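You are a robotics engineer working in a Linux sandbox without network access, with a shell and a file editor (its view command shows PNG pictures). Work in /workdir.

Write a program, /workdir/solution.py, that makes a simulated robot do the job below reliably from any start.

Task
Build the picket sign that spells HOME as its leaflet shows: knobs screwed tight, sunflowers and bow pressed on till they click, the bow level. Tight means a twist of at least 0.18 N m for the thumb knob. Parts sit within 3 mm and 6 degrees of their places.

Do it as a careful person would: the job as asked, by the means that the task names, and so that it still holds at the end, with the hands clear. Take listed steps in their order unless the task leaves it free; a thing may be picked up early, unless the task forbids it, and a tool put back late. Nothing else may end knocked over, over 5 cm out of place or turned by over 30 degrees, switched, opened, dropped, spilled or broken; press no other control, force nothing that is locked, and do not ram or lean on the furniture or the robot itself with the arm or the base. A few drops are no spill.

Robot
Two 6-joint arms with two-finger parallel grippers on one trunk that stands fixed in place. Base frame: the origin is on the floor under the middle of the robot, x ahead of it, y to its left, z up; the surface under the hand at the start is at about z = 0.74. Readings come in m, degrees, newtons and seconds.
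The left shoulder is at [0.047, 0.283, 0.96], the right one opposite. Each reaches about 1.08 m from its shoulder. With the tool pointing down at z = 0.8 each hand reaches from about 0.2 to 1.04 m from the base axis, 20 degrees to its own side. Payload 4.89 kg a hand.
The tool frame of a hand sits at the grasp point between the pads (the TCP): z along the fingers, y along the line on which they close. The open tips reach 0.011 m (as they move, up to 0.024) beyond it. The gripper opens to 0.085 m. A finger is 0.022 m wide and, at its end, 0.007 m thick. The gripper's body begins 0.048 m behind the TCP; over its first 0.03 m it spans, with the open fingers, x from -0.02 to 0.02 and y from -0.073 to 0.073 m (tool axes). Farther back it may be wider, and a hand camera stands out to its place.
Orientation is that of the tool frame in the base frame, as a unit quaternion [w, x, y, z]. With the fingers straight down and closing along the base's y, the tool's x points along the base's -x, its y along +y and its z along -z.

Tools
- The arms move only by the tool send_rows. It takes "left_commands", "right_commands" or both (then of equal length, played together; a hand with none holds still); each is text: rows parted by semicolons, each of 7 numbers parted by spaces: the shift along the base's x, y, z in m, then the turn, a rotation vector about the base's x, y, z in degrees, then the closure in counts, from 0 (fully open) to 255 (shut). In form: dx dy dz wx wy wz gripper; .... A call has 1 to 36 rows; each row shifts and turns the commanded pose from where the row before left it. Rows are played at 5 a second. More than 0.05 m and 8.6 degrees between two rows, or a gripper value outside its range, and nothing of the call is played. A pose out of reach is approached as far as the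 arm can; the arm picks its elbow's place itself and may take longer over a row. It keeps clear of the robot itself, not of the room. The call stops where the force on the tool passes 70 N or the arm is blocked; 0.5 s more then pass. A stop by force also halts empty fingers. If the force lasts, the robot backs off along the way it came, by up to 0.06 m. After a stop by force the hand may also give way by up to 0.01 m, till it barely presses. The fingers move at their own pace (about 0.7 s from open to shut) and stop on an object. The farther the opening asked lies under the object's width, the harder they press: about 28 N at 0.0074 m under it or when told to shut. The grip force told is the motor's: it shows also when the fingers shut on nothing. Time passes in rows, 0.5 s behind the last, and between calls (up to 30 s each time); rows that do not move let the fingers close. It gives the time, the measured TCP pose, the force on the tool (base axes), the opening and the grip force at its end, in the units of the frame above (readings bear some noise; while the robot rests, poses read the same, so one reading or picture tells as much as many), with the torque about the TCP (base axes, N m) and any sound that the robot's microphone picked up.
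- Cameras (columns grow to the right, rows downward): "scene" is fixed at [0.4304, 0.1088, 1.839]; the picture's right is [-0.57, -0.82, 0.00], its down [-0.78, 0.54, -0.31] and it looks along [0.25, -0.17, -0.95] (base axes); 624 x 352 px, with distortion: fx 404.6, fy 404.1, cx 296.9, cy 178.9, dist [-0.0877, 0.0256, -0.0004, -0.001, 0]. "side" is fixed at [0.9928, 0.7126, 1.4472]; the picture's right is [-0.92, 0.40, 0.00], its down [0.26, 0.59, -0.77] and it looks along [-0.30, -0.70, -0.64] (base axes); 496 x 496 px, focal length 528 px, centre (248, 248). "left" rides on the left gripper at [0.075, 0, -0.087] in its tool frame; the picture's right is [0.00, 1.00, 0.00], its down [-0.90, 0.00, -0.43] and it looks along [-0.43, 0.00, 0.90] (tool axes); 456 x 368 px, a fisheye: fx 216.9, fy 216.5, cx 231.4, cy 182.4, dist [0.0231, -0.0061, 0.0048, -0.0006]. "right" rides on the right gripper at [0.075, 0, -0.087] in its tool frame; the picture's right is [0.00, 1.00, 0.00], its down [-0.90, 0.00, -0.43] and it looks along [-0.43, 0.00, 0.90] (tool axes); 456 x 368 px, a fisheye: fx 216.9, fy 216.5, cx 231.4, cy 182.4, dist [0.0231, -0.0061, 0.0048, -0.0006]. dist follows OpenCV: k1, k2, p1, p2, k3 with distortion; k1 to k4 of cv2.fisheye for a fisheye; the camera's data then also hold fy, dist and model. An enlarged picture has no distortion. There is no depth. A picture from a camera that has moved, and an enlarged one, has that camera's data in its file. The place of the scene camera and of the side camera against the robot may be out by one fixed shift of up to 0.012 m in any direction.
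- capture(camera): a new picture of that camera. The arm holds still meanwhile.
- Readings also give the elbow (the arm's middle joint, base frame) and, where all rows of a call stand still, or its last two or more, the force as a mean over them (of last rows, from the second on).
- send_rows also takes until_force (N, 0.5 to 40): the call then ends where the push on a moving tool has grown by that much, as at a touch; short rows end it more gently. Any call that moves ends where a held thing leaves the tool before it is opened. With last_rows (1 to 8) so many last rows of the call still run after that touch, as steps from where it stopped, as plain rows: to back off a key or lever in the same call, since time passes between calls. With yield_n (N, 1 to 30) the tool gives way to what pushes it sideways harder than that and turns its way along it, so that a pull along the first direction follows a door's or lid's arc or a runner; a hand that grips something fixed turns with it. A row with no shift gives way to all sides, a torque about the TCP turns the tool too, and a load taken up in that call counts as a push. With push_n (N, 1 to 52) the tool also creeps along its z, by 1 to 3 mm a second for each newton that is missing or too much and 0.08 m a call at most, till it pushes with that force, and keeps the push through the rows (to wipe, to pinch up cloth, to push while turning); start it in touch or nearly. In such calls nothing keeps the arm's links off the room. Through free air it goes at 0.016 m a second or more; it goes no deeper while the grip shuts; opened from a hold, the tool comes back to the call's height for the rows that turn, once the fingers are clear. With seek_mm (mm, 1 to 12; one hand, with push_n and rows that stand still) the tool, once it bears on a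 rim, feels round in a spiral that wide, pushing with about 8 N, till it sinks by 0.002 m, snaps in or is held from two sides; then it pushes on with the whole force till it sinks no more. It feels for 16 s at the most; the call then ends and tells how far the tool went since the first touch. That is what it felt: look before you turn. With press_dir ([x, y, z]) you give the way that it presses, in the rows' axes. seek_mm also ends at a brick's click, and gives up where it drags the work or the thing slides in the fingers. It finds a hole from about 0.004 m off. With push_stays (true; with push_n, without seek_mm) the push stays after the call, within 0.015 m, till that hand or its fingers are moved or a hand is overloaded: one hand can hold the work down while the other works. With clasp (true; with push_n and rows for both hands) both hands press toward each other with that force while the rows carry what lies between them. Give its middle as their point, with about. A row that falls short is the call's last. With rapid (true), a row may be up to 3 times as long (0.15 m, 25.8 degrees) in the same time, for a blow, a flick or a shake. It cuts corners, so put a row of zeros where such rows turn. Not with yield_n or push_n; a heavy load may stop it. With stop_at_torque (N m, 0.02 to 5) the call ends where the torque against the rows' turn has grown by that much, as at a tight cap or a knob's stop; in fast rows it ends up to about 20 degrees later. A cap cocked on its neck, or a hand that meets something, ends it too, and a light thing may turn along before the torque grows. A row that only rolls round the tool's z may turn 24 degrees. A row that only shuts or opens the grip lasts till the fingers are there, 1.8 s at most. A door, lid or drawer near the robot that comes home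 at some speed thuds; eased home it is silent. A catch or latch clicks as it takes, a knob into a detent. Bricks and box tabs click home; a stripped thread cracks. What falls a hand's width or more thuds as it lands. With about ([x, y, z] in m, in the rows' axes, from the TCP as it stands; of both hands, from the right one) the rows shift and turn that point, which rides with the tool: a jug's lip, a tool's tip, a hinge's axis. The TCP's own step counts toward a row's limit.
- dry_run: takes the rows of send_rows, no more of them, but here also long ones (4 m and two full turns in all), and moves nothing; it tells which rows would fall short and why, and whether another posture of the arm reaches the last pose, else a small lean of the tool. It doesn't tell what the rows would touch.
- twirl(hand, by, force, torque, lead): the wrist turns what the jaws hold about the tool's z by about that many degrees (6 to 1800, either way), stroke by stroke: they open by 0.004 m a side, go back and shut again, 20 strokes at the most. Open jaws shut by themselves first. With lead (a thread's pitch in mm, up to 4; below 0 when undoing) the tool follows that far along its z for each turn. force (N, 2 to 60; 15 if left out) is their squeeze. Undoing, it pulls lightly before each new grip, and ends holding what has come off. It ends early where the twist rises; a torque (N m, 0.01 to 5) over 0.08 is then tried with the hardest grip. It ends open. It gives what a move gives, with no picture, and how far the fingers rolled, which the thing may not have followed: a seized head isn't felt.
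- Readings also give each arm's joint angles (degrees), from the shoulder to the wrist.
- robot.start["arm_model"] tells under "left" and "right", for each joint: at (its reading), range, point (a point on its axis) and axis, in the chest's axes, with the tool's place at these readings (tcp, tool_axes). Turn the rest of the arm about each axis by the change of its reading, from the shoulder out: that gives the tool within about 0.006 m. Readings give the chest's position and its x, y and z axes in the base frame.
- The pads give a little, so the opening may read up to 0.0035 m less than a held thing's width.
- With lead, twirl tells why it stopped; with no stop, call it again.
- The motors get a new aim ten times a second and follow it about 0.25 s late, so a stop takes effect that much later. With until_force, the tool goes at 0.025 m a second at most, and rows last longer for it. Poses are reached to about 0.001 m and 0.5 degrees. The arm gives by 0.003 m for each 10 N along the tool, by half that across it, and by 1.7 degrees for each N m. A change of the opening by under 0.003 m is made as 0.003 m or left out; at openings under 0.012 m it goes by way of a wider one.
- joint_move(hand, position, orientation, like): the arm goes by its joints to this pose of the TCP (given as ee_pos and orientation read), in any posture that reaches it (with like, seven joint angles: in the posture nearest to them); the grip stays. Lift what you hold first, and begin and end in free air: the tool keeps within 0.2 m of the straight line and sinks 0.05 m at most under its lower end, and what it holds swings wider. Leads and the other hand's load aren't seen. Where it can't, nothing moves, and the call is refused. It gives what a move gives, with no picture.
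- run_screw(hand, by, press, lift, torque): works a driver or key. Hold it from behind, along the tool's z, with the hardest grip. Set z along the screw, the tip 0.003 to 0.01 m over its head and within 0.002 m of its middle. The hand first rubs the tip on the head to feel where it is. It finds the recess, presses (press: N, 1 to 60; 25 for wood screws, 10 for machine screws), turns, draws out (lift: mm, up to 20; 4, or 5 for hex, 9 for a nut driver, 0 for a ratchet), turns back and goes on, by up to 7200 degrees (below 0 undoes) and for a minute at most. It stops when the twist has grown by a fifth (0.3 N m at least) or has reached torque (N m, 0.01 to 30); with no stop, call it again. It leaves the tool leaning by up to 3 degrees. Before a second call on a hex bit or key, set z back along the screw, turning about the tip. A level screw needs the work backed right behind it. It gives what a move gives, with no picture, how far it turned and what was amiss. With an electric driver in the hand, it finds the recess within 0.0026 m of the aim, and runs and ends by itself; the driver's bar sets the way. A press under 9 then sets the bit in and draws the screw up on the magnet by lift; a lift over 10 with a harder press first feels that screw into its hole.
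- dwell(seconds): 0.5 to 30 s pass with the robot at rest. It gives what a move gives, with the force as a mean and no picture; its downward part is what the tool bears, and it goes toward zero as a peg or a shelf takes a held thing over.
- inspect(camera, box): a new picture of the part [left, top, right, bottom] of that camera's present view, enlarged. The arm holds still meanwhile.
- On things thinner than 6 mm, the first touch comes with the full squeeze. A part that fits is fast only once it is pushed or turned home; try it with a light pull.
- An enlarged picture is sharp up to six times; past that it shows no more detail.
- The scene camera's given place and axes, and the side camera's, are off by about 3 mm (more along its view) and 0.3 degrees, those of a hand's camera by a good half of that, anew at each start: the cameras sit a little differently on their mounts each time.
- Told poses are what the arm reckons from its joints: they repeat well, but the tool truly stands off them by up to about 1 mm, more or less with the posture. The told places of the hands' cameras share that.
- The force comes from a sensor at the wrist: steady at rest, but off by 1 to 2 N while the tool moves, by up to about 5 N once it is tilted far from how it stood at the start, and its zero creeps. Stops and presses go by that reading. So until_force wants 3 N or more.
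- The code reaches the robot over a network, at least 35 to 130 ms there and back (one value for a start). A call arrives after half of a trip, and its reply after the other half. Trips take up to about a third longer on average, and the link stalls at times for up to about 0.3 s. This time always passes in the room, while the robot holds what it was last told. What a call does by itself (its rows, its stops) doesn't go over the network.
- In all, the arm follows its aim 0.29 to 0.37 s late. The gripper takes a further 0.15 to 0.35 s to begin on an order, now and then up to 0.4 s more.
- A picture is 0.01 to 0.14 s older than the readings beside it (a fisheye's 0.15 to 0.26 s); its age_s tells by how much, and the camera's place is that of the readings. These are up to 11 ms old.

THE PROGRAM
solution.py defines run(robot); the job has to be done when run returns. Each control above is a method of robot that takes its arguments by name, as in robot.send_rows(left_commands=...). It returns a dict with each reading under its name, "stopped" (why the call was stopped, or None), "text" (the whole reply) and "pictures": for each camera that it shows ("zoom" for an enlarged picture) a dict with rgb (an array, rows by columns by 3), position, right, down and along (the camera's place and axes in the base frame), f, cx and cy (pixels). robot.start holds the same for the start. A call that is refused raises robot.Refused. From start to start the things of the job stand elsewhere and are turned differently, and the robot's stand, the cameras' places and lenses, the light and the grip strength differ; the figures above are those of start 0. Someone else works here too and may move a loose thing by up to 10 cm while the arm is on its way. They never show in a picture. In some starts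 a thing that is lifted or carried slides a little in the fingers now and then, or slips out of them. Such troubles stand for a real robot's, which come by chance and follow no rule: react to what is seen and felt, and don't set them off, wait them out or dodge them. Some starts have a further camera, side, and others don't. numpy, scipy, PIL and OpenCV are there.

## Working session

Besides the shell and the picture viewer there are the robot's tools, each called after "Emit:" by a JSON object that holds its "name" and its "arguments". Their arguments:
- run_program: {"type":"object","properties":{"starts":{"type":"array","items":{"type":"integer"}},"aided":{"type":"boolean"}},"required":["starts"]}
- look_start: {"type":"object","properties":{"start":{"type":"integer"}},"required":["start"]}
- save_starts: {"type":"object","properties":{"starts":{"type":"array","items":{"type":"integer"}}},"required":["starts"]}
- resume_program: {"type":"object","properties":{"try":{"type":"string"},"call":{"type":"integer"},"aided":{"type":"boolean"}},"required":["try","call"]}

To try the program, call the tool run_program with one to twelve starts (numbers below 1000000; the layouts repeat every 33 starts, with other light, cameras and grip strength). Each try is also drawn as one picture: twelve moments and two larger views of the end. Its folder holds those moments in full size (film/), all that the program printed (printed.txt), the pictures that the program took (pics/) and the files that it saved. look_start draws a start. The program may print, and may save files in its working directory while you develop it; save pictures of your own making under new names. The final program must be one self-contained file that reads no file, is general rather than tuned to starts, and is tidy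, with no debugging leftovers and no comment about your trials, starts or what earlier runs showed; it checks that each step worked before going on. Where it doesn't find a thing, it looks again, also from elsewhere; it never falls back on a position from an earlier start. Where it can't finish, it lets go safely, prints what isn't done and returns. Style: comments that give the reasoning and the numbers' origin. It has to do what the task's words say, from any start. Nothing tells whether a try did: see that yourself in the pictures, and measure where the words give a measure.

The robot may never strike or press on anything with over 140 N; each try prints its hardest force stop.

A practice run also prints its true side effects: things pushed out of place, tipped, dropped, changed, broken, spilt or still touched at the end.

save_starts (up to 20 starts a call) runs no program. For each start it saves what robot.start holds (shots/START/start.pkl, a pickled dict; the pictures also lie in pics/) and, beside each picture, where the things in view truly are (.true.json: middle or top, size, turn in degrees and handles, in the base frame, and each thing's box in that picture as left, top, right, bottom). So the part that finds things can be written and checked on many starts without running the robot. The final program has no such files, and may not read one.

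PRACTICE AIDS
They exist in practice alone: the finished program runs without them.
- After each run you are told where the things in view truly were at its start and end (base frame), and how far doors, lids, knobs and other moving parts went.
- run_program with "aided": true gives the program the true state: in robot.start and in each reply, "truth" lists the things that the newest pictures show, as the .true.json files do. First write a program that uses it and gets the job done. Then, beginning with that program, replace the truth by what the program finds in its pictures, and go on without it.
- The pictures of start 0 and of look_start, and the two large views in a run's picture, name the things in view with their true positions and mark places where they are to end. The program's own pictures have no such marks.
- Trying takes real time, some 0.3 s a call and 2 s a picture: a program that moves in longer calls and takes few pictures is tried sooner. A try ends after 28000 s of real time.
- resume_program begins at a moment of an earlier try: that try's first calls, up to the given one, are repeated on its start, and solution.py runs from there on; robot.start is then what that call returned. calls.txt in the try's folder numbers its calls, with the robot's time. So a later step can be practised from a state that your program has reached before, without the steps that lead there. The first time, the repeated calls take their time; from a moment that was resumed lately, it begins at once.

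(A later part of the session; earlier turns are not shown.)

Emit:
{"name": "run_program", "arguments": {"starts": [20,21,22,23,24,25,26,27,28,29,30,31]}}

```text
start 20: the program ran to its end; ended at 1872 s after 880 calls; force stops 0; side effects: none; picture: runs/052_start20/film.png
truly, at the start (base frame, m): sign back middle [0.647, -0.075, 0.769], turned -90.0 degrees; white picket middle [0.592, 0.31, 0.765], turned -90.0 degrees; green picket middle [0.592, 0.225, 0.765], turned -90.0 degrees; white picket middle [0.593, -0.375, 0.765], turned -90.0 degrees; green picket middle [0.571, -0.484, 0.765], turned -78.0 degrees; cross rail middle [0.493, -0.075, 0.761], turned -90.0 degrees; cross rail middle [0.796, -0.074, 0.761], turned -90.0 degrees; letter h plaque middle [0.755, 0.243, 0.757], turned -102.0 degrees; wreath plaque middle [0.766, 0.311, 0.765], turned -90.0 degrees; letter m plaque middle [0.943, -0.431, 0.748], turned -165.0 degrees; letter e plaque middle [0.804, -0.39, 0.757], turned -6.0 degrees; thumb knob middle [0.517, 0.112, 0.758], turned 155.0 degrees; sunflower button middle [0.636, 0.135, 0.759], turned -90.0 degrees; thumb knob middle [0.571, 0.135, 0.758], turned -90.0 degrees; sunflower button middle [0.701, 0.135, 0.759], turned -90.0 degrees; thumb knob middle [0.503, -0.32, 0.758], turned 176.0 degrees
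truly, at the end (base frame, m): sign back middle [0.645, -0.073, 0.769], turned -90.0 degrees; white picket middle [0.644, 0.026, 0.771], turned -90.0 degrees; green picket middle [0.644, -0.04, 0.771], turned -90.0 degrees; white picket middle [0.643, -0.105, 0.771], turned -90.0 degrees; green picket middle [0.643, -0.171, 0.771], turned -90.0 degrees; cross rail middle [0.57, -0.072, 0.776], turned -90.0 degrees; cross rail middle [0.693, -0.072, 0.776], turned -90.0 degrees; letter h plaque middle [0.633, 0.026, 0.78], turned -90.0 degrees; wreath plaque middle [0.632, -0.04, 0.788], turned -90.0 degrees; letter m plaque middle [0.632, -0.105, 0.78], turned -90.0 degrees; letter e plaque middle [0.631, -0.172, 0.78], turned -90.0 degrees; thumb knob middle [0.57, 0.027, 0.79], turned 136.0 degrees; sunflower button middle [0.57, -0.039, 0.792], turned -90.0 degrees; thumb knob middle [0.694, 0.026, 0.79], turned -105.0 degrees; sunflower button middle [0.694, -0.04, 0.792], turned -91.0 degrees; thumb knob middle [0.569, -0.171, 0.79], turned 144.0 degrees
The sign is finished.

start 21: the program ran to its end; ended at 1755 s after 804 calls; force stops 0; side effects: none; picture: runs/052_start21/film.png
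truly, at the start (base frame, m): sign back middle [0.7, 0.035, 0.769], turned -90.0 degrees; white picket middle [0.646, 0.42, 0.765], turned -90.0 degrees; green picket middle [0.646, 0.335, 0.765], turned -90.0 degrees; white picket middle [0.646, -0.265, 0.765], turned -90.0 degrees; green picket middle [0.646, -0.35, 0.765], turned -90.0 degrees; cross rail middle [0.547, 0.035, 0.761], turned -90.0 degrees; cross rail middle [0.85, 0.035, 0.761], turned -90.0 degrees; letter h plaque middle [0.812, 0.312, 0.757], turned 70.0 degrees; wreath plaque middle [0.82, 0.42, 0.765], turned -90.0 degrees; letter m plaque middle [0.847, -0.206, 0.757], turned -165.0 degrees; letter e plaque middle [0.973, -0.252, 0.748], turned 135.0 degrees; thumb knob middle [0.545, 0.274, 0.758], turned -31.0 degrees; sunflower button middle [0.69, 0.245, 0.759], turned -90.0 degrees; thumb knob middle [0.607, 0.276, 0.758], turned -127.0 degrees; sunflower button middle [0.755, 0.245, 0.759], turned -90.0 degrees; thumb knob middle [0.523, -0.152, 0.758], turned 122.0 degrees
truly, at the end (base frame, m): sign back middle [0.699, 0.036, 0.769], turned -91.0 degrees; white picket middle [0.698, 0.135, 0.771], turned -91.0 degrees; green picket middle [0.698, 0.069, 0.771], turned -91.0 degrees; white picket middle [0.697, 0.003, 0.771], turned -91.0 degrees; green picket middle [0.697, -0.063, 0.771], turned -91.0 degrees; cross rail middle [0.624, 0.037, 0.776], turned -91.0 degrees; cross rail middle [0.747, 0.035, 0.776], turned -91.0 degrees; letter h plaque middle [0.686, 0.135, 0.78], turned 89.0 degrees; wreath plaque middle [0.687, 0.069, 0.788], turned -90.0 degrees; letter m plaque middle [0.686, 0.004, 0.78], turned -91.0 degrees; letter e plaque middle [0.686, -0.063,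 0.78], turned -91.0 degrees; thumb knob middle [0.625, 0.136, 0.79], turned -57.0 degrees; sunflower button middle [0.624, 0.07, 0.792], turned -91.0 degrees; thumb knob middle [0.749, 0.134, 0.79], turned -152.0 degrees; sunflower button middle [0.748, 0.068, 0.792], turned -91.0 degrees; thumb knob middle [0.622, -0.062, 0.79], turned 95.0 degrees
The sign is finished.

start 22: the program ran to its end; ended at 1830 s after 834 calls; force stops 0; side effects: none; picture: runs/052_start22/film.png
truly, at the start (base frame, m): sign back middle [0.658, 0.07, 0.769], turned -92.0 degrees; white picket middle [0.595, 0.434, 0.765], turned -90.0 degrees; green picket middle [0.595, 0.349, 0.765], turned -90.0 degrees; white picket middle [0.594, -0.251, 0.765], turned -90.0 degrees; green picket middle [0.594, -0.336, 0.765], turned -90.0 degrees; cross rail middle [0.495, 0.049, 0.761], turned -90.0 degrees; cross rail middle [0.798, 0.048, 0.761], turned -90.0 degrees; letter h plaque middle [0.81, 0.335, 0.757], turned 31.0 degrees; wreath plaque middle [0.798, 0.422, 0.765], turned -73.0 degrees; letter m plaque middle [0.787, -0.171, 0.757], turned 25.0 degrees; letter e plaque middle [0.939, -0.276, 0.748], turned -111.0 degrees; thumb knob middle [0.475, 0.25, 0.758], turned 101.0 degrees; sunflower button middle [0.648, 0.268, 0.759], turned 174.0 degrees; thumb knob middle [0.573, 0.259, 0.758], turned -90.0 degrees; sunflower button middle [0.703, 0.258, 0.759], turned -90.0 degrees; thumb knob middle [0.523, -0.118, 0.758], turned 84.0 degrees
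truly, at the end (base frame, m): sign back middle [0.656, 0.071, 0.769], turned -92.0 degrees; white picket middle [0.657, 0.17, 0.771], turned -92.0 degrees; green picket middle [0.655, 0.104, 0.771], turned -92.0 degrees; white picket middle [0.653, 0.038, 0.771], turned -92.0 degrees; green picket middle [0.65, -0.028, 0.771], turned -92.0 degrees; cross rail middle [0.581, 0.074, 0.776], turned -92.0 degrees; cross rail middle [0.704, 0.069, 0.776], turned -92.0 degrees; letter h plaque middle [0.646, 0.17, 0.78], turned 87.0 degrees; wreath plaque middle [0.644, 0.104, 0.788], turned -92.0 degrees; letter m plaque middle [0.642, 0.039, 0.78], turned -92.0 degrees; letter e plaque middle [0.638, -0.028, 0.78], turned -92.0 degrees; thumb knob middle [0.584, 0.173, 0.79], turned 78.0 degrees; sunflower button middle [0.582, 0.107, 0.792], turned 172.0 degrees; thumb knob middle [0.708, 0.168, 0.79], turned -103.0 degrees; sunflower button middle [0.706, 0.102, 0.792], turned -91.0 degrees; thumb knob middle [0.701, -0.03, 0.79], turned 55.0 degrees
The sign is finished.

start 23: the program ran to its end; ended at 1837 s after 825 calls; force stops 0; side effects: none; picture: runs/052_start23/film.png
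truly, at the start (base frame, m): sign back middle [0.65, -0.015, 0.769], turned -90.0 degrees; white picket middle [0.582, 0.377, 0.765], turned -95.0 degrees; green picket middle [0.596, 0.285, 0.765], turned -90.0 degrees; white picket middle [0.596, -0.315, 0.765], turned -90.0 degrees; green picket middle [0.596, -0.4, 0.765], turned -90.0 degrees; cross rail middle [0.497, -0.015, 0.761], turned -90.0 degrees; cross rail middle [0.8, -0.015, 0.761], turned -90.0 degrees; letter h plaque middle [0.77, 0.285, 0.757], turned -90.0 degrees; wreath plaque middle [0.77, 0.37, 0.765], turned -90.0 degrees; letter m plaque middle [0.807, -0.294, 0.757], turned -119.0 degrees; letter e plaque middle [0.96, -0.353, 0.748], turned -112.0 degrees; thumb knob middle [0.5, 0.177, 0.758], turned -55.0 degrees; sunflower button middle [0.64, 0.195, 0.759], turned -90.0 degrees; thumb knob middle [0.584, 0.169, 0.758], turned 147.0 degrees; sunflower button middle [0.705, 0.195, 0.759], turned -90.0 degrees; thumb knob middle [0.486, -0.186, 0.758], turned -120.0 degrees
truly, at the end (base frame, m): sign back middle [0.648, -0.013, 0.769], turned -90.0 degrees; white picket middle [0.647, 0.086, 0.771], turned -90.0 degrees; green picket middle [0.646, 0.02, 0.771], turned -90.0 degrees; white picket middle [0.647, -0.046, 0.771], turned -90.0 degrees; green picket middle [0.646, -0.112, 0.771], turned -90.0 degrees; cross rail middle [0.573, -0.013, 0.776], turned -90.0 degrees; cross rail middle [0.696, -0.013, 0.776], turned -90.0 degrees; letter h plaque middle [0.635, 0.086, 0.78], turned -90.0 degrees; wreath plaque middle [0.634, 0.02, 0.788], turned -90.0 degrees; letter m plaque middle [0.635, -0.046, 0.78], turned -90.0 degrees; letter e plaque middle [0.635, -0.113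, 0.78], turned -90.0 degrees; thumb knob middle [0.573, 0.086, 0.79], turned -82.0 degrees; sunflower button middle [0.573, 0.02, 0.792], turned -90.0 degrees; thumb knob middle [0.697, 0.086, 0.79], turned 118.0 degrees; sunflower button middle [0.697, 0.02, 0.792], turned -90.0 degrees; thumb knob middle [0.573, -0.112, 0.79], turned -138.0 degrees
The sign is finished.

start 24: the program ran to its end; ended at 1781 s after 794 calls; force stops 0; side effects: none; picture: runs/052_start24/film.png
truly, at the start (base frame, m): sign back middle [0.65, -0.015, 0.769], turned -90.0 degrees; white picket middle [0.596, 0.37, 0.765], turned -90.0 degrees; green picket middle [0.596, 0.285, 0.765], turned -90.0 degrees; white picket middle [0.596, -0.315, 0.765], turned -90.0 degrees; green picket middle [0.596, -0.4, 0.765], turned -90.0 degrees; cross rail middle [0.497, -0.015, 0.761], turned -90.0 degrees; cross rail middle [0.8, -0.015, 0.761], turned -90.0 degrees; letter h plaque middle [0.794, 0.267, 0.757], turned 135.0 degrees; wreath plaque middle [0.77, 0.37, 0.765], turned -90.0 degrees; letter m plaque middle [0.77, -0.4, 0.757], turned -90.0 degrees; letter e plaque middle [0.823, -0.32, 0.757], turned -51.0 degrees; thumb knob middle [0.49, 0.222, 0.758], turned 177.0 degrees; sunflower button middle [0.64, 0.195, 0.759], turned -90.0 degrees; thumb knob middle [0.556, 0.165, 0.758], turned 43.0 degrees; sunflower button middle [0.705, 0.195, 0.759], turned -90.0 degrees; thumb knob middle [0.484, -0.228, 0.758], turned -63.0 degrees
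truly, at the end (base frame, m): sign back middle [0.649, -0.013, 0.769], turned -90.0 degrees; white picket middle [0.648, 0.085, 0.771], turned -90.0 degrees; green picket middle [0.648, 0.02, 0.771], turned -90.0 degrees; white picket middle [0.648, -0.046, 0.771], turned -90.0 degrees; green picket middle [0.648, -0.112, 0.771], turned -90.0 degrees; cross rail middle [0.574, -0.013, 0.776], turned -90.0 degrees; cross rail middle [0.698, -0.014, 0.776], turned -90.0 degrees; letter h plaque middle [0.637, 0.086, 0.78], turned 90.0 degrees; wreath plaque middle [0.637, 0.02, 0.788], turned -90.0 degrees; letter m plaque middle [0.636, -0.046, 0.78], turned -90.0 degrees; letter e plaque middle [0.636, -0.112, 0.78], turned -90.0 degrees; thumb knob middle [0.574, 0.086, 0.79], turned 147.0 degrees; sunflower button middle [0.574, 0.02, 0.792], turned -94.0 degrees; thumb knob middle [0.698, 0.086, 0.79], turned 19.0 degrees; sunflower button middle [0.698, 0.02, 0.792], turned -91.0 degrees; thumb knob middle [0.574, -0.112, 0.79], turned -81.0 degrees
The sign is finished.

start 25: the program ran to its end; ended at 1880 s after 943 calls; force stops 0; side effects: none; picture: runs/052_start25/film.png
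truly, at the start (base frame, m): sign back middle [0.75, -0.015, 0.769], turned -90.0 degrees; white picket middle [0.696, 0.37, 0.765], turned -90.0 degrees; green picket middle [0.696, 0.285, 0.765], turned -90.0 degrees; white picket middle [0.696, -0.315, 0.765], turned -90.0 degrees; green picket middle [0.739, -0.433, 0.762], turned -101.0 degrees; cross rail middle [0.597, -0.015, 0.761], turned -90.0 degrees; cross rail middle [0.9, -0.015, 0.761], turned -90.0 degrees; letter h plaque middle [0.87, 0.285, 0.757], turned -90.0 degrees; wreath plaque middle [0.933, 0.367, 0.763], turned -83.0 degrees; letter m plaque middle [0.924, -0.292, 0.757], turned 140.0 degrees; letter e plaque middle [0.946, -0.39, 0.754], turned 108.0 degrees; thumb knob middle [0.577, 0.175, 0.758], turned 42.0 degrees; sunflower button middle [0.753, 0.171, 0.759], turned -8.0 degrees; thumb knob middle [0.658, 0.175, 0.758], turned -78.0 degrees; sunflower button middle [0.805, 0.195, 0.759], turned -90.0 degrees; thumb knob middle [0.609, -0.181, 0.758], turned -60.0 degrees
truly, at the end (base frame, m): sign back middle [0.748, -0.014, 0.769], turned -90.0 degrees; white picket middle [0.747, 0.086, 0.771], turned -90.0 degrees; green picket middle [0.747, 0.019, 0.771], turned -90.0 degrees; white picket middle [0.747, -0.047, 0.771], turned -90.0 degrees; green picket middle [0.747, -0.113, 0.771], turned -90.0 degrees; cross rail middle [0.673, -0.013, 0.776], turned -90.0 degrees; cross rail middle [0.797, -0.014, 0.776], turned -90.0 degrees; letter h plaque middle [0.735, 0.086, 0.78], turned -90.0 degrees; wreath plaque middle [0.735, 0.019, 0.788], turned -90.0 degrees; letter m plaque middle [0.736, -0.047, 0.78], turned -90.0 degrees; letter e plaque middle [0.735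, -0.113, 0.78], turned -91.0 degrees; thumb knob middle [0.673, 0.086, 0.79], turned 11.0 degrees; sunflower button middle [0.797, 0.019, 0.792], turned -11.0 degrees; thumb knob middle [0.797, 0.085, 0.79], turned -100.0 degrees; sunflower button middle [0.673, 0.02, 0.792], turned -90.0 degrees; thumb knob middle [0.673, -0.112, 0.79], turned -86.0 degrees
The sign is finished.

start 26: the program ran to its end; ended at 2336 s after 1565 calls; force stops 1, the hardest at 70 N; side effects: none; picture: runs/052_start26/film.png
truly, at the start (base frame, m): sign back middle [0.7, 0.035, 0.769], turned -90.0 degrees; white picket middle [0.647, 0.42, 0.765], turned -90.0 degrees; green picket middle [0.67, 0.335, 0.763], turned 97.0 degrees; white picket middle [0.647, -0.265, 0.765], turned -90.0 degrees; green picket middle [0.702, -0.396, 0.76], turned -66.0 degrees; cross rail middle [0.547, 0.035, 0.761], turned -90.0 degrees; cross rail middle [0.85, 0.035, 0.761], turned -90.0 degrees; letter h plaque middle [0.832, 0.348, 0.757], turned -91.0 degrees; wreath plaque middle [0.82, 0.42, 0.765], turned -90.0 degrees; letter m plaque middle [0.941, -0.277, 0.748], turned 114.0 degrees; letter e plaque middle [0.851, -0.16, 0.757], turned -62.0 degrees; thumb knob middle [0.571, 0.235, 0.758], turned 34.0 degrees; sunflower button middle [0.701, 0.232, 0.759], turned 82.0 degrees; thumb knob middle [0.625, 0.245, 0.758], turned -90.0 degrees; sunflower button middle [0.755, 0.245, 0.759], turned -90.0 degrees; thumb knob middle [0.548, -0.143, 0.758], turned 11.0 degrees
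truly, at the end (base frame, m): sign back middle [0.699, 0.037, 0.769], turned -90.0 degrees; white picket middle [0.698, 0.135, 0.771], turned -90.0 degrees; green picket middle [0.698, 0.07, 0.771], turned -90.0 degrees; white picket middle [0.697, 0.005, 0.771], turned -90.0 degrees; green picket middle [0.697, -0.062, 0.771], turned -90.0 degrees; cross rail middle [0.624, 0.036, 0.776], turned -90.0 degrees; cross rail middle [0.748, 0.037, 0.776], turned -90.0 degrees; letter h plaque middle [0.686, 0.135, 0.78], turned -90.0 degrees; wreath plaque middle [0.687, 0.07, 0.788], turned -90.0 degrees; letter m plaque middle [0.686, 0.005, 0.78], turned -90.0 degrees; letter e plaque middle [0.686, -0.062, 0.78], turned -90.0 degrees; thumb knob middle [0.624, 0.136, 0.79], turned 7.0 degrees; sunflower button middle [0.748, 0.07, 0.792], turned 80.0 degrees; thumb knob middle [0.748, 0.136, 0.79], turned -105.0 degrees; sunflower button middle [0.624, 0.07, 0.792], turned -90.0 degrees; thumb knob middle [0.624, -0.062, 0.79], turned -13.0 degrees
Stopped: the bow didn't go on
Not mounted: bow

start 27: the program ran to its end; ended at 1884 s after 884 calls; force stops 0; side effects: none; picture: runs/052_start27/film.png
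truly, at the start (base frame, m): sign back middle [0.7, 0.036, 0.769], turned -90.0 degrees; white picket middle [0.648, 0.421, 0.765], turned -90.0 degrees; green picket middle [0.647, 0.336, 0.765], turned -90.0 degrees; white picket middle [0.644, -0.264, 0.765], turned -90.0 degrees; green picket middle [0.644, -0.349, 0.765], turned -90.0 degrees; cross rail middle [0.546, 0.037, 0.761], turned -90.0 degrees; cross rail middle [0.849, 0.035, 0.761], turned -90.0 degrees; letter h plaque middle [0.821, 0.335, 0.757], turned -90.0 degrees; wreath plaque middle [0.821, 0.42, 0.765], turned -90.0 degrees; letter m plaque middle [0.84, -0.387, 0.757], turned 103.0 degrees; letter e plaque middle [0.885, -0.223, 0.755], turned 102.0 degrees; thumb knob middle [0.507, 0.26, 0.753], turned 110.0 degrees; sunflower button middle [0.69, 0.246, 0.759], turned -90.0 degrees; thumb knob middle [0.602, 0.262, 0.758], turned 0.0 degrees; sunflower button middle [0.752, 0.234, 0.759], turned 55.0 degrees; thumb knob middle [0.586, -0.183, 0.758], turned -138.0 degrees
truly, at the end (base frame, m): sign back middle [0.697, 0.038, 0.769], turned -90.0 degrees; white picket middle [0.695, 0.136, 0.771], turned -90.0 degrees; green picket middle [0.696, 0.07, 0.771], turned -90.0 degrees; white picket middle [0.695, 0.004, 0.771], turned -90.0 degrees; green picket middle [0.694, -0.061, 0.771], turned -90.0 degrees; cross rail middle [0.622, 0.037, 0.776], turned -90.0 degrees; cross rail middle [0.746, 0.037, 0.776], turned -90.0 degrees; letter h plaque middle [0.683, 0.136, 0.78], turned -90.0 degrees; wreath plaque middle [0.684, 0.07, 0.788], turned -90.0 degrees; letter m plaque middle [0.684, 0.004, 0.78], turned -90.0 degrees; letter e plaque middle [0.683, -0.061, 0.78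], turned -90.0 degrees; thumb knob middle [0.622, 0.137, 0.79], turned 132.0 degrees; sunflower button middle [0.622, 0.071, 0.792], turned -91.0 degrees; thumb knob middle [0.746, 0.136, 0.79], turned -15.0 degrees; sunflower button middle [0.746, 0.07, 0.792], turned 53.0 degrees; thumb knob middle [0.745, -0.062, 0.79], turned -158.0 degrees
The sign is finished.

start 28: the program ran to its end; ended at 2107 s after 1087 calls; force stops 0; side effects: none; picture: runs/052_start28/film.png
truly, at the start (base frame, m): sign back middle [0.65, 0.035, 0.769], turned -90.0 degrees; white picket middle [0.588, 0.415, 0.765], turned 92.0 degrees; green picket middle [0.597, 0.335, 0.765], turned -90.0 degrees; white picket middle [0.597, -0.265, 0.765], turned -90.0 degrees; green picket middle [0.561, -0.399, 0.757], turned -49.0 degrees; cross rail middle [0.497, 0.035, 0.761], turned -90.0 degrees; cross rail middle [0.8, 0.035, 0.761], turned -90.0 degrees; letter h plaque middle [0.808, 0.343, 0.757], turned 136.0 degrees; wreath plaque middle [0.77, 0.42, 0.765], turned -90.0 degrees; letter m plaque middle [0.754, -0.374, 0.757], turned 65.0 degrees; letter e plaque middle [0.966, -0.23, 0.748], turned -133.0 degrees; thumb knob middle [0.491, 0.203, 0.758], turned -39.0 degrees; sunflower button middle [0.64, 0.245, 0.759], turned -90.0 degrees; thumb knob middle [0.588, 0.255, 0.758], turned -84.0 degrees; sunflower button middle [0.705, 0.245, 0.759], turned -90.0 degrees; thumb knob middle [0.456, -0.176, 0.753], turned -108.0 degrees
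truly, at the end (base frame, m): sign back middle [0.649, 0.036, 0.769], turned -90.0 degrees; white picket middle [0.647, 0.136, 0.771], turned -90.0 degrees; green picket middle [0.647, 0.069, 0.771], turned -90.0 degrees; white picket middle [0.647, 0.003, 0.771], turned -90.0 degrees; green picket middle [0.647, -0.063, 0.771], turned -90.0 degrees; cross rail middle [0.574, 0.037, 0.776], turned -90.0 degrees; cross rail middle [0.698, 0.037, 0.776], turned -90.0 degrees; letter h plaque middle [0.635, 0.136, 0.78], turned 90.0 degrees; wreath plaque middle [0.635, 0.068, 0.788], turned -90.0 degrees; letter m plaque middle [0.636, 0.003, 0.78], turned -90.0 degrees; letter e plaque middle [0.635, -0.063, 0.78], turned -90.0 degrees; thumb knob middle [0.574, 0.135, 0.79], turned -61.0 degrees; sunflower button middle [0.574, 0.069, 0.792], turned -91.0 degrees; thumb knob middle [0.698, 0.135, 0.79], turned -104.0 degrees; sunflower button middle [0.698, 0.069, 0.792], turned -90.0 degrees; thumb knob middle [0.573, -0.063, 0.79], turned 102.0 degrees
The sign is finished.

start 29: the program ran to its end; ended at 1878 s after 869 calls; force stops 0; side effects: none; picture: runs/052_start29/film.png
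truly, at the start (base frame, m): sign back middle [0.8, -0.115, 0.769], turned -90.0 degrees; white picket middle [0.747, 0.27, 0.765], turned -90.0 degrees; green picket middle [0.747, 0.185, 0.765], turned -90.0 degrees; white picket middle [0.747, -0.415, 0.765], turned -90.0 degrees; green picket middle [0.747, -0.5, 0.765], turned -90.0 degrees; cross rail middle [0.647, -0.115, 0.761], turned -90.0 degrees; cross rail middle [0.95, -0.115, 0.761], turned -90.0 degrees; letter h plaque middle [0.941, 0.182, 0.757], turned 110.0 degrees; wreath plaque middle [0.92, 0.27, 0.765], turned -90.0 degrees; letter m plaque middle [0.929, -0.316, 0.757], turned -127.0 degrees; letter e plaque middle [0.974, -0.491, 0.757], turned 165.0 degrees; thumb knob middle [0.604, 0.119, 0.753], turned 40.0 degrees; sunflower button middle [0.801, 0.071, 0.759], turned 17.0 degrees; thumb knob middle [0.668, 0.106, 0.758], turned -151.0 degrees; sunflower button middle [0.855, 0.095, 0.759], turned -90.0 degrees; thumb knob middle [0.633, -0.355, 0.758], turned 144.0 degrees
truly, at the end (base frame, m): sign back middle [0.798, -0.113, 0.769], turned -90.0 degrees; white picket middle [0.796, -0.014, 0.771], turned -91.0 degrees; green picket middle [0.795, -0.08, 0.771], turned -90.0 degrees; white picket middle [0.796, -0.146, 0.771], turned -91.0 degrees; green picket middle [0.796, -0.212, 0.771], turned -90.0 degrees; cross rail middle [0.722, -0.112, 0.776], turned -91.0 degrees; cross rail middle [0.847, -0.113, 0.776], turned -90.0 degrees; letter h plaque middle [0.784, -0.013, 0.78], turned 89.0 degrees; wreath plaque middle [0.784, -0.08, 0.788], turned -90.0 degrees; letter m plaque middle [0.784, -0.145, 0.78], turned -91.0 degrees; letter e plaque middle [0.784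, -0.211, 0.78], turned -90.0 degrees; thumb knob middle [0.723, -0.013, 0.79], turned 40.0 degrees; sunflower button middle [0.846, -0.08, 0.792], turned 77.0 degrees; thumb knob middle [0.847, -0.014, 0.79], turned -174.0 degrees; sunflower button middle [0.722, -0.079, 0.792], turned -91.0 degrees; thumb knob middle [0.722, -0.211, 0.79], turned 120.0 degrees
The sign is finished.

start 30: the program ran to its end; ended at 1774 s after 810 calls; force stops 0; side effects: none; picture: runs/052_start30/film.png
truly, at the start (base frame, m): sign back middle [0.6, 0.035, 0.769], turned -90.0 degrees; white picket middle [0.547, 0.42, 0.765], turned -90.0 degrees; green picket middle [0.546, 0.335, 0.765], turned -90.0 degrees; white picket middle [0.532, -0.26, 0.765], turned 103.0 degrees; green picket middle [0.56, -0.393, 0.76], turned -69.0 degrees; cross rail middle [0.447, 0.035, 0.761], turned -90.0 degrees; cross rail middle [0.75, 0.035, 0.761], turned -90.0 degrees; letter h plaque middle [0.718, 0.343, 0.757], turned -42.0 degrees; wreath plaque middle [0.772, 0.432, 0.765], turned 109.0 degrees; letter m plaque middle [0.742, -0.184, 0.757], turned -177.0 degrees; letter e plaque middle [0.795, -0.271, 0.754], turned 88.0 degrees; thumb knob middle [0.591, 0.274, 0.758], turned 114.0 degrees; sunflower button middle [0.589, 0.215, 0.759], turned 9.0 degrees; thumb knob middle [0.507, 0.235, 0.758], turned 173.0 degrees; sunflower button middle [0.649, 0.265, 0.759], turned -131.0 degrees; thumb knob middle [0.471, -0.129, 0.758], turned -88.0 degrees
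truly, at the end (base frame, m): sign back middle [0.598, 0.036, 0.769], turned -90.0 degrees; white picket middle [0.597, 0.135, 0.771], turned -90.0 degrees; green picket middle [0.597, 0.068, 0.771], turned -90.0 degrees; white picket middle [0.596, 0.003, 0.771], turned -90.0 degrees; green picket middle [0.596, -0.063, 0.771], turned -90.0 degrees; cross rail middle [0.524, 0.036, 0.776], turned -90.0 degrees; cross rail middle [0.647, 0.036, 0.776], turned -90.0 degrees; letter h plaque middle [0.586, 0.134, 0.78], turned -90.0 degrees; wreath plaque middle [0.586, 0.068, 0.788], turned -90.0 degrees; letter m plaque middle [0.585, 0.003, 0.78], turned -91.0 degrees; letter e plaque middle [0.585, -0.063, 0.78], turned -91.0 degrees; thumb knob middle [0.647, 0.135, 0.79], turned 71.0 degrees; sunflower button middle [0.647, 0.069, 0.792], turned 9.0 degrees; thumb knob middle [0.523, 0.135, 0.79], turned 145.0 degrees; sunflower button middle [0.523, 0.069, 0.792], turned -132.0 degrees; thumb knob middle [0.523, -0.063, 0.79], turned -108.0 degrees
The sign is finished.

start 31: the program ran to its end; ended at 1824 s after 877 calls; force stops 0; side effects: none; picture: runs/052_start31/film.png
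truly, at the start (base frame, m): sign back middle [0.65, 0.01, 0.769], turned -90.0 degrees; white picket middle [0.596, 0.395, 0.765], turned -90.0 degrees; green picket middle [0.596, 0.31, 0.765], turned -90.0 degrees; white picket middle [0.595, -0.29, 0.765], turned -90.0 degrees; green picket middle [0.595, -0.375, 0.765], turned -90.0 degrees; cross rail middle [0.496, 0.011, 0.761], turned -90.0 degrees; cross rail middle [0.799, 0.01, 0.761], turned -90.0 degrees; letter h plaque middle [0.769, 0.31, 0.757], turned -90.0 degrees; wreath plaque middle [0.788, 0.39, 0.765], turned -178.0 degrees; letter m plaque middle [0.963, -0.289, 0.748], turned 58.0 degrees; letter e plaque middle [0.801, -0.191, 0.757], turned -12.0 degrees; thumb knob middle [0.481, 0.247, 0.758], turned -66.0 degrees; sunflower button middle [0.544, 0.206, 0.759], turned 6.0 degrees; thumb knob middle [0.485, 0.189, 0.758], turned -72.0 degrees; sunflower button middle [0.704, 0.22, 0.759], turned -90.0 degrees; thumb knob middle [0.468, -0.176, 0.758], turned 156.0 degrees
truly, at the end (base frame, m): sign back middle [0.648, 0.011, 0.769], turned -90.0 degrees; white picket middle [0.647, 0.11, 0.771], turned -90.0 degrees; green picket middle [0.647, 0.044, 0.771], turned -90.0 degrees; white picket middle [0.645, -0.022, 0.771], turned -90.0 degrees; green picket middle [0.646, -0.088, 0.771], turned -90.0 degrees; cross rail middle [0.573, 0.011, 0.776], turned -90.0 degrees; cross rail middle [0.696, 0.011, 0.776], turned -91.0 degrees; letter h plaque middle [0.635, 0.11, 0.78], turned -90.0 degrees; wreath plaque middle [0.636, 0.044, 0.788], turned -90.0 degrees; letter m plaque middle [0.634, -0.021, 0.78], turned -90.0 degrees; letter e plaque middle [0.634, -0.088, 0.78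], turned -90.0 degrees; thumb knob middle [0.573, 0.11, 0.79], turned -88.0 degrees; sunflower button middle [0.573, 0.044, 0.792], turned 7.0 degrees; thumb knob middle [0.697, 0.11, 0.79], turned -97.0 degrees; sunflower button middle [0.697, 0.044, 0.792], turned -91.0 degrees; thumb knob middle [0.572, -0.088, 0.79], turned 127.0 degrees
The sign is finished.
```

```bash
cd /workdir; md5sum solution.py /tmp/final_v1.py; ls runs/052_start26 | head; tail -30 runs/052_start26/printed.txt; ls runs/052_start26/pics | wc -l
```

```text
333cbbcc6eebcc28c4f19c848356bafe  solution.py
333cbbcc6eebcc28c4f19c848356bafe  /tmp/final_v1.py
calls.txt
film
film.png
pics
printed.txt
solution.py
Stopped: the bow didn't go on
Not mounted: bow
744
```

View /workdir/runs/052_start26/film.png

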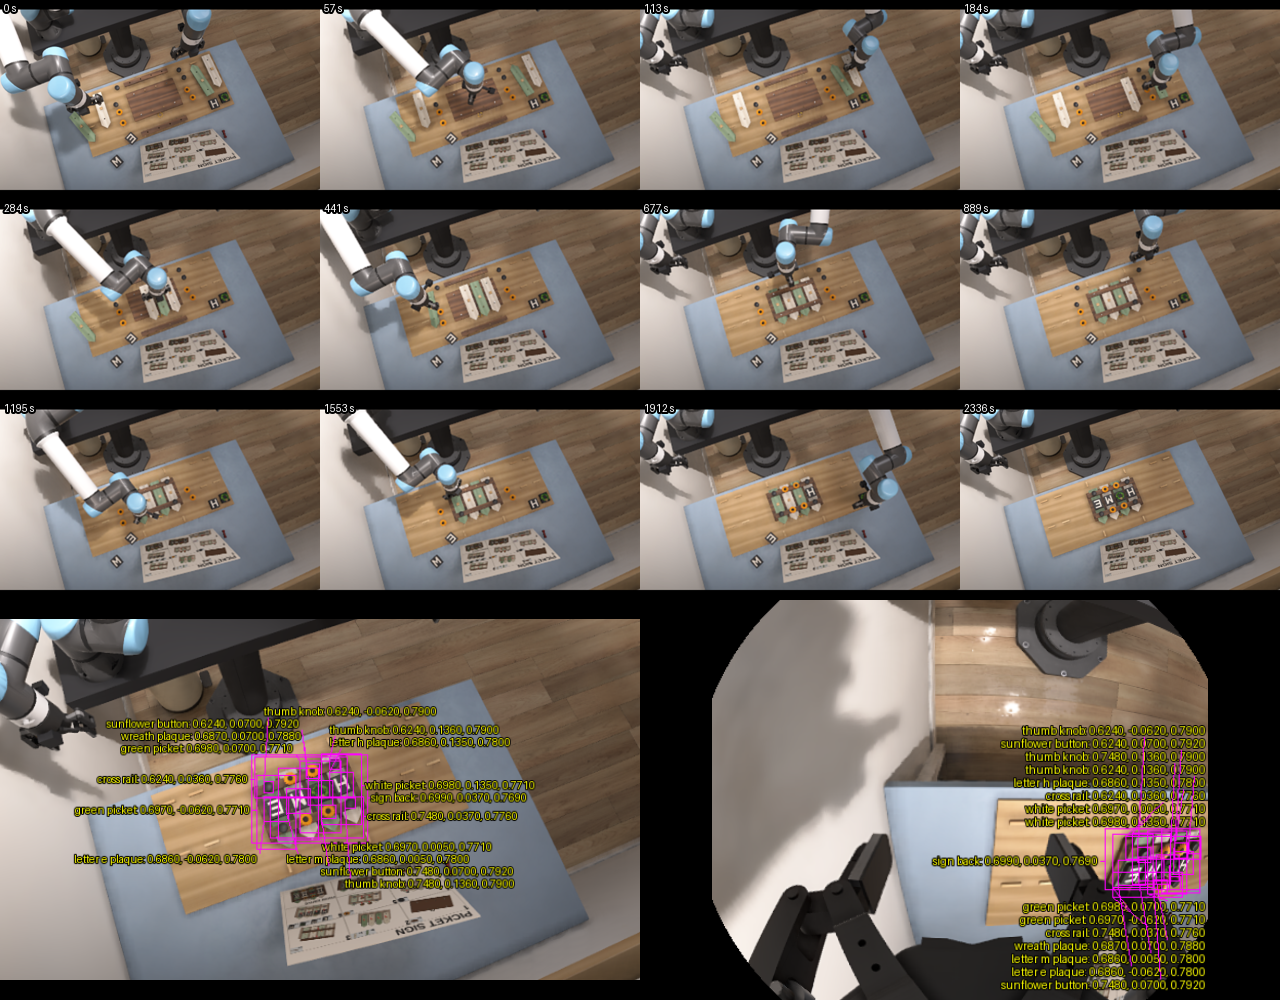

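```bash
cd /workdir; ls runs/052_start26/film; tail -150 runs/052_start26/calls.txt | cut -c1-170
```

```text
00_0s.png
01_57s.png
02_113s.png
03_184s.png
04_284s.png
05_441s.png
06_677s.png
07_889s.png
08_1195s.png
09_1553s.png
10_1912s.png
11_2336s.png
1416 2216.3 s dry_run
1417 2216.5 s dry_run
1418 2216.6 s dry_run
1419 2219.3 s send_rows
1420 2219.4 s capture
1421 2221.3 s send_rows
1422 2221.4 s inspect
1423 2223.1 s send_rows
1424 2223.2 s inspect
1425 2225.4 s dry_run
1426 2225.6 s dry_run
1427 2225.7 s dry_run
1428 2225.9 s dry_run
1429 2226.0 s dry_run
1430 2226.2 s dry_run
1431 2226.3 s dry_run
1432 2226.4 s dry_run
1433 2226.6 s dry_run
1434 2226.7 s dry_run
1435 2230.4 s send_rows
1436 2230.5 s capture
1437 2232.4 s send_rows
1438 2232.5 s inspect
1439 2234.8 s send_rows
1440 2234.9 s inspect
1441 2237.2 s dry_run
1442 2237.3 s dry_run
1443 2237.5 s dry_run
1444 2237.6 s dry_run
1445 2237.7 s dry_run
1446 2237.9 s dry_run
1447 2238.0 s dry_run
1448 2238.1 s dry_run
1449 2238.3 s dry_run
1450 2238.4 s dry_run
1451 2241.1 s send_rows
1452 2241.2 s capture
1453 2243.2 s send_rows
1454 2243.2 s inspect
1455 2245.3 s send_rows
1456 2245.4 s inspect
1457 2249.8 s send_rows
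1458 2249.8 s capture
1459 2251.8 s send_rows
1460 2251.9 s inspect
1461 2253.6 s send_rows
1462 2253.7 s inspect
1463 2255.9 s dry_run
1464 2256.0 s dry_run
1465 2256.2 s dry_run
1466 2256.3 s dry_run
1467 2256.4 s dry_run
1468 2256.6 s dry_run
1469 2256.7 s dry_run
1470 2256.8 s dry_run
1471 2257.0 s dry_run
1472 2257.1 s dry_run
1473 2261.0 s send_rows
1474 2261.1 s capture
1475 2263.1 s send_rows
1476 2263.2 s inspect
1477 2265.5 s send_rows
1478 2265.6 s inspect
1479 2268.0 s dry_run
1480 2268.1 s dry_run
1481 2268.2 s dry_run
1482 2268.4 s dry_run
1483 2268.5 s dry_run
1484 2268.7 s dry_run
1485 2268.8 s dry_run
1486 2268.9 s dry_run
1487 2269.1 s dry_run
1488 2269.2 s dry_run
1489 2271.9 s send_rows
1490 2272.0 s capture
1491 2274.0 s send_rows
1492 2274.1 s inspect
1493 2276.2 s send_rows
1494 2276.3 s inspect
1495 2278.8 s dry_run
1496 2278.9 s dry_run
1497 2279.1 s dry_run
1498 2279.2 s dry_run
1499 2279.4 s dry_run
1500 2279.5 s dry_run
1501 2279.8 s dry_run
1502 2279.9 s dry_run
1503 2280.1 s dry_run
1504 2280.2 s dry_run
1505 2282.9 s send_rows
1506 2283.0 s capture
1507 2285.0 s send_rows
1508 2285.0 s inspect
1509 2286.8 s send_rows
1510 2286.9 s inspect
1511 2292.6 s send_rows
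1512 2292.6 s capture
1513 2294.6 s send_rows
1514 2294.7 s inspect
1515 2297.0 s send_rows
1516 2297.1 s inspect
1517 2299.5 s dry_run
1518 2299.6 s dry_run
1519 2299.7 s dry_run
1520 2299.9 s dry_run
1521 2300.0 s dry_run
1522 2300.2 s dry_run
1523 2300.3 s dry_run
1524 2300.4 s dry_run
1525 2300.6 s dry_run
1526 2300.7 s dry_run
1527 2303.4 s send_rows
1528 2303.5 s capture
1529 2305.5 s send_rows
1530 2305.5 s inspect
1531 2307.7 s send_rows
1532 2307.7 s inspect
1533 2310.1 s dry_run
1534 2310.3 s dry_run
1535 2310.4 s dry_run
1536 2310.5 s dry_run
1537 2310.7 s dry_run
1538 2310.8 s dry_run
1539 2310.9 s dry_run
1540 2311.1 s dry_run
1541 2311.2 s dry_run
1542 2311.4 s dry_run
1543 2314.1 s send_rows
1544 2314.1 s capture
1545 2316.1 s send_rows
1546 2316.2 s inspect
1547 2317.9 s send_rows
1548 2318.0 s inspect
1549 2320.5 s dry_run
1550 2320.6 s dry_run
1551 2320.8 s dry_run
1552 2320.9 s dry_run
1553 2321.1 s dry_run
1554 2321.2 s dry_run
1555 2321.4 s dry_run
1556 2321.5 s dry_run
1557 2321.6 s dry_run
1558 2321.8 s dry_run
1559 2325.5 s send_rows
1560 2325.6 s capture
1561 2327.5 s send_rows
1562 2327.6 s inspect
1563 2329.9 s send_rows
1564 2330.0 s inspect
1565 2336.3 s send_rows
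```

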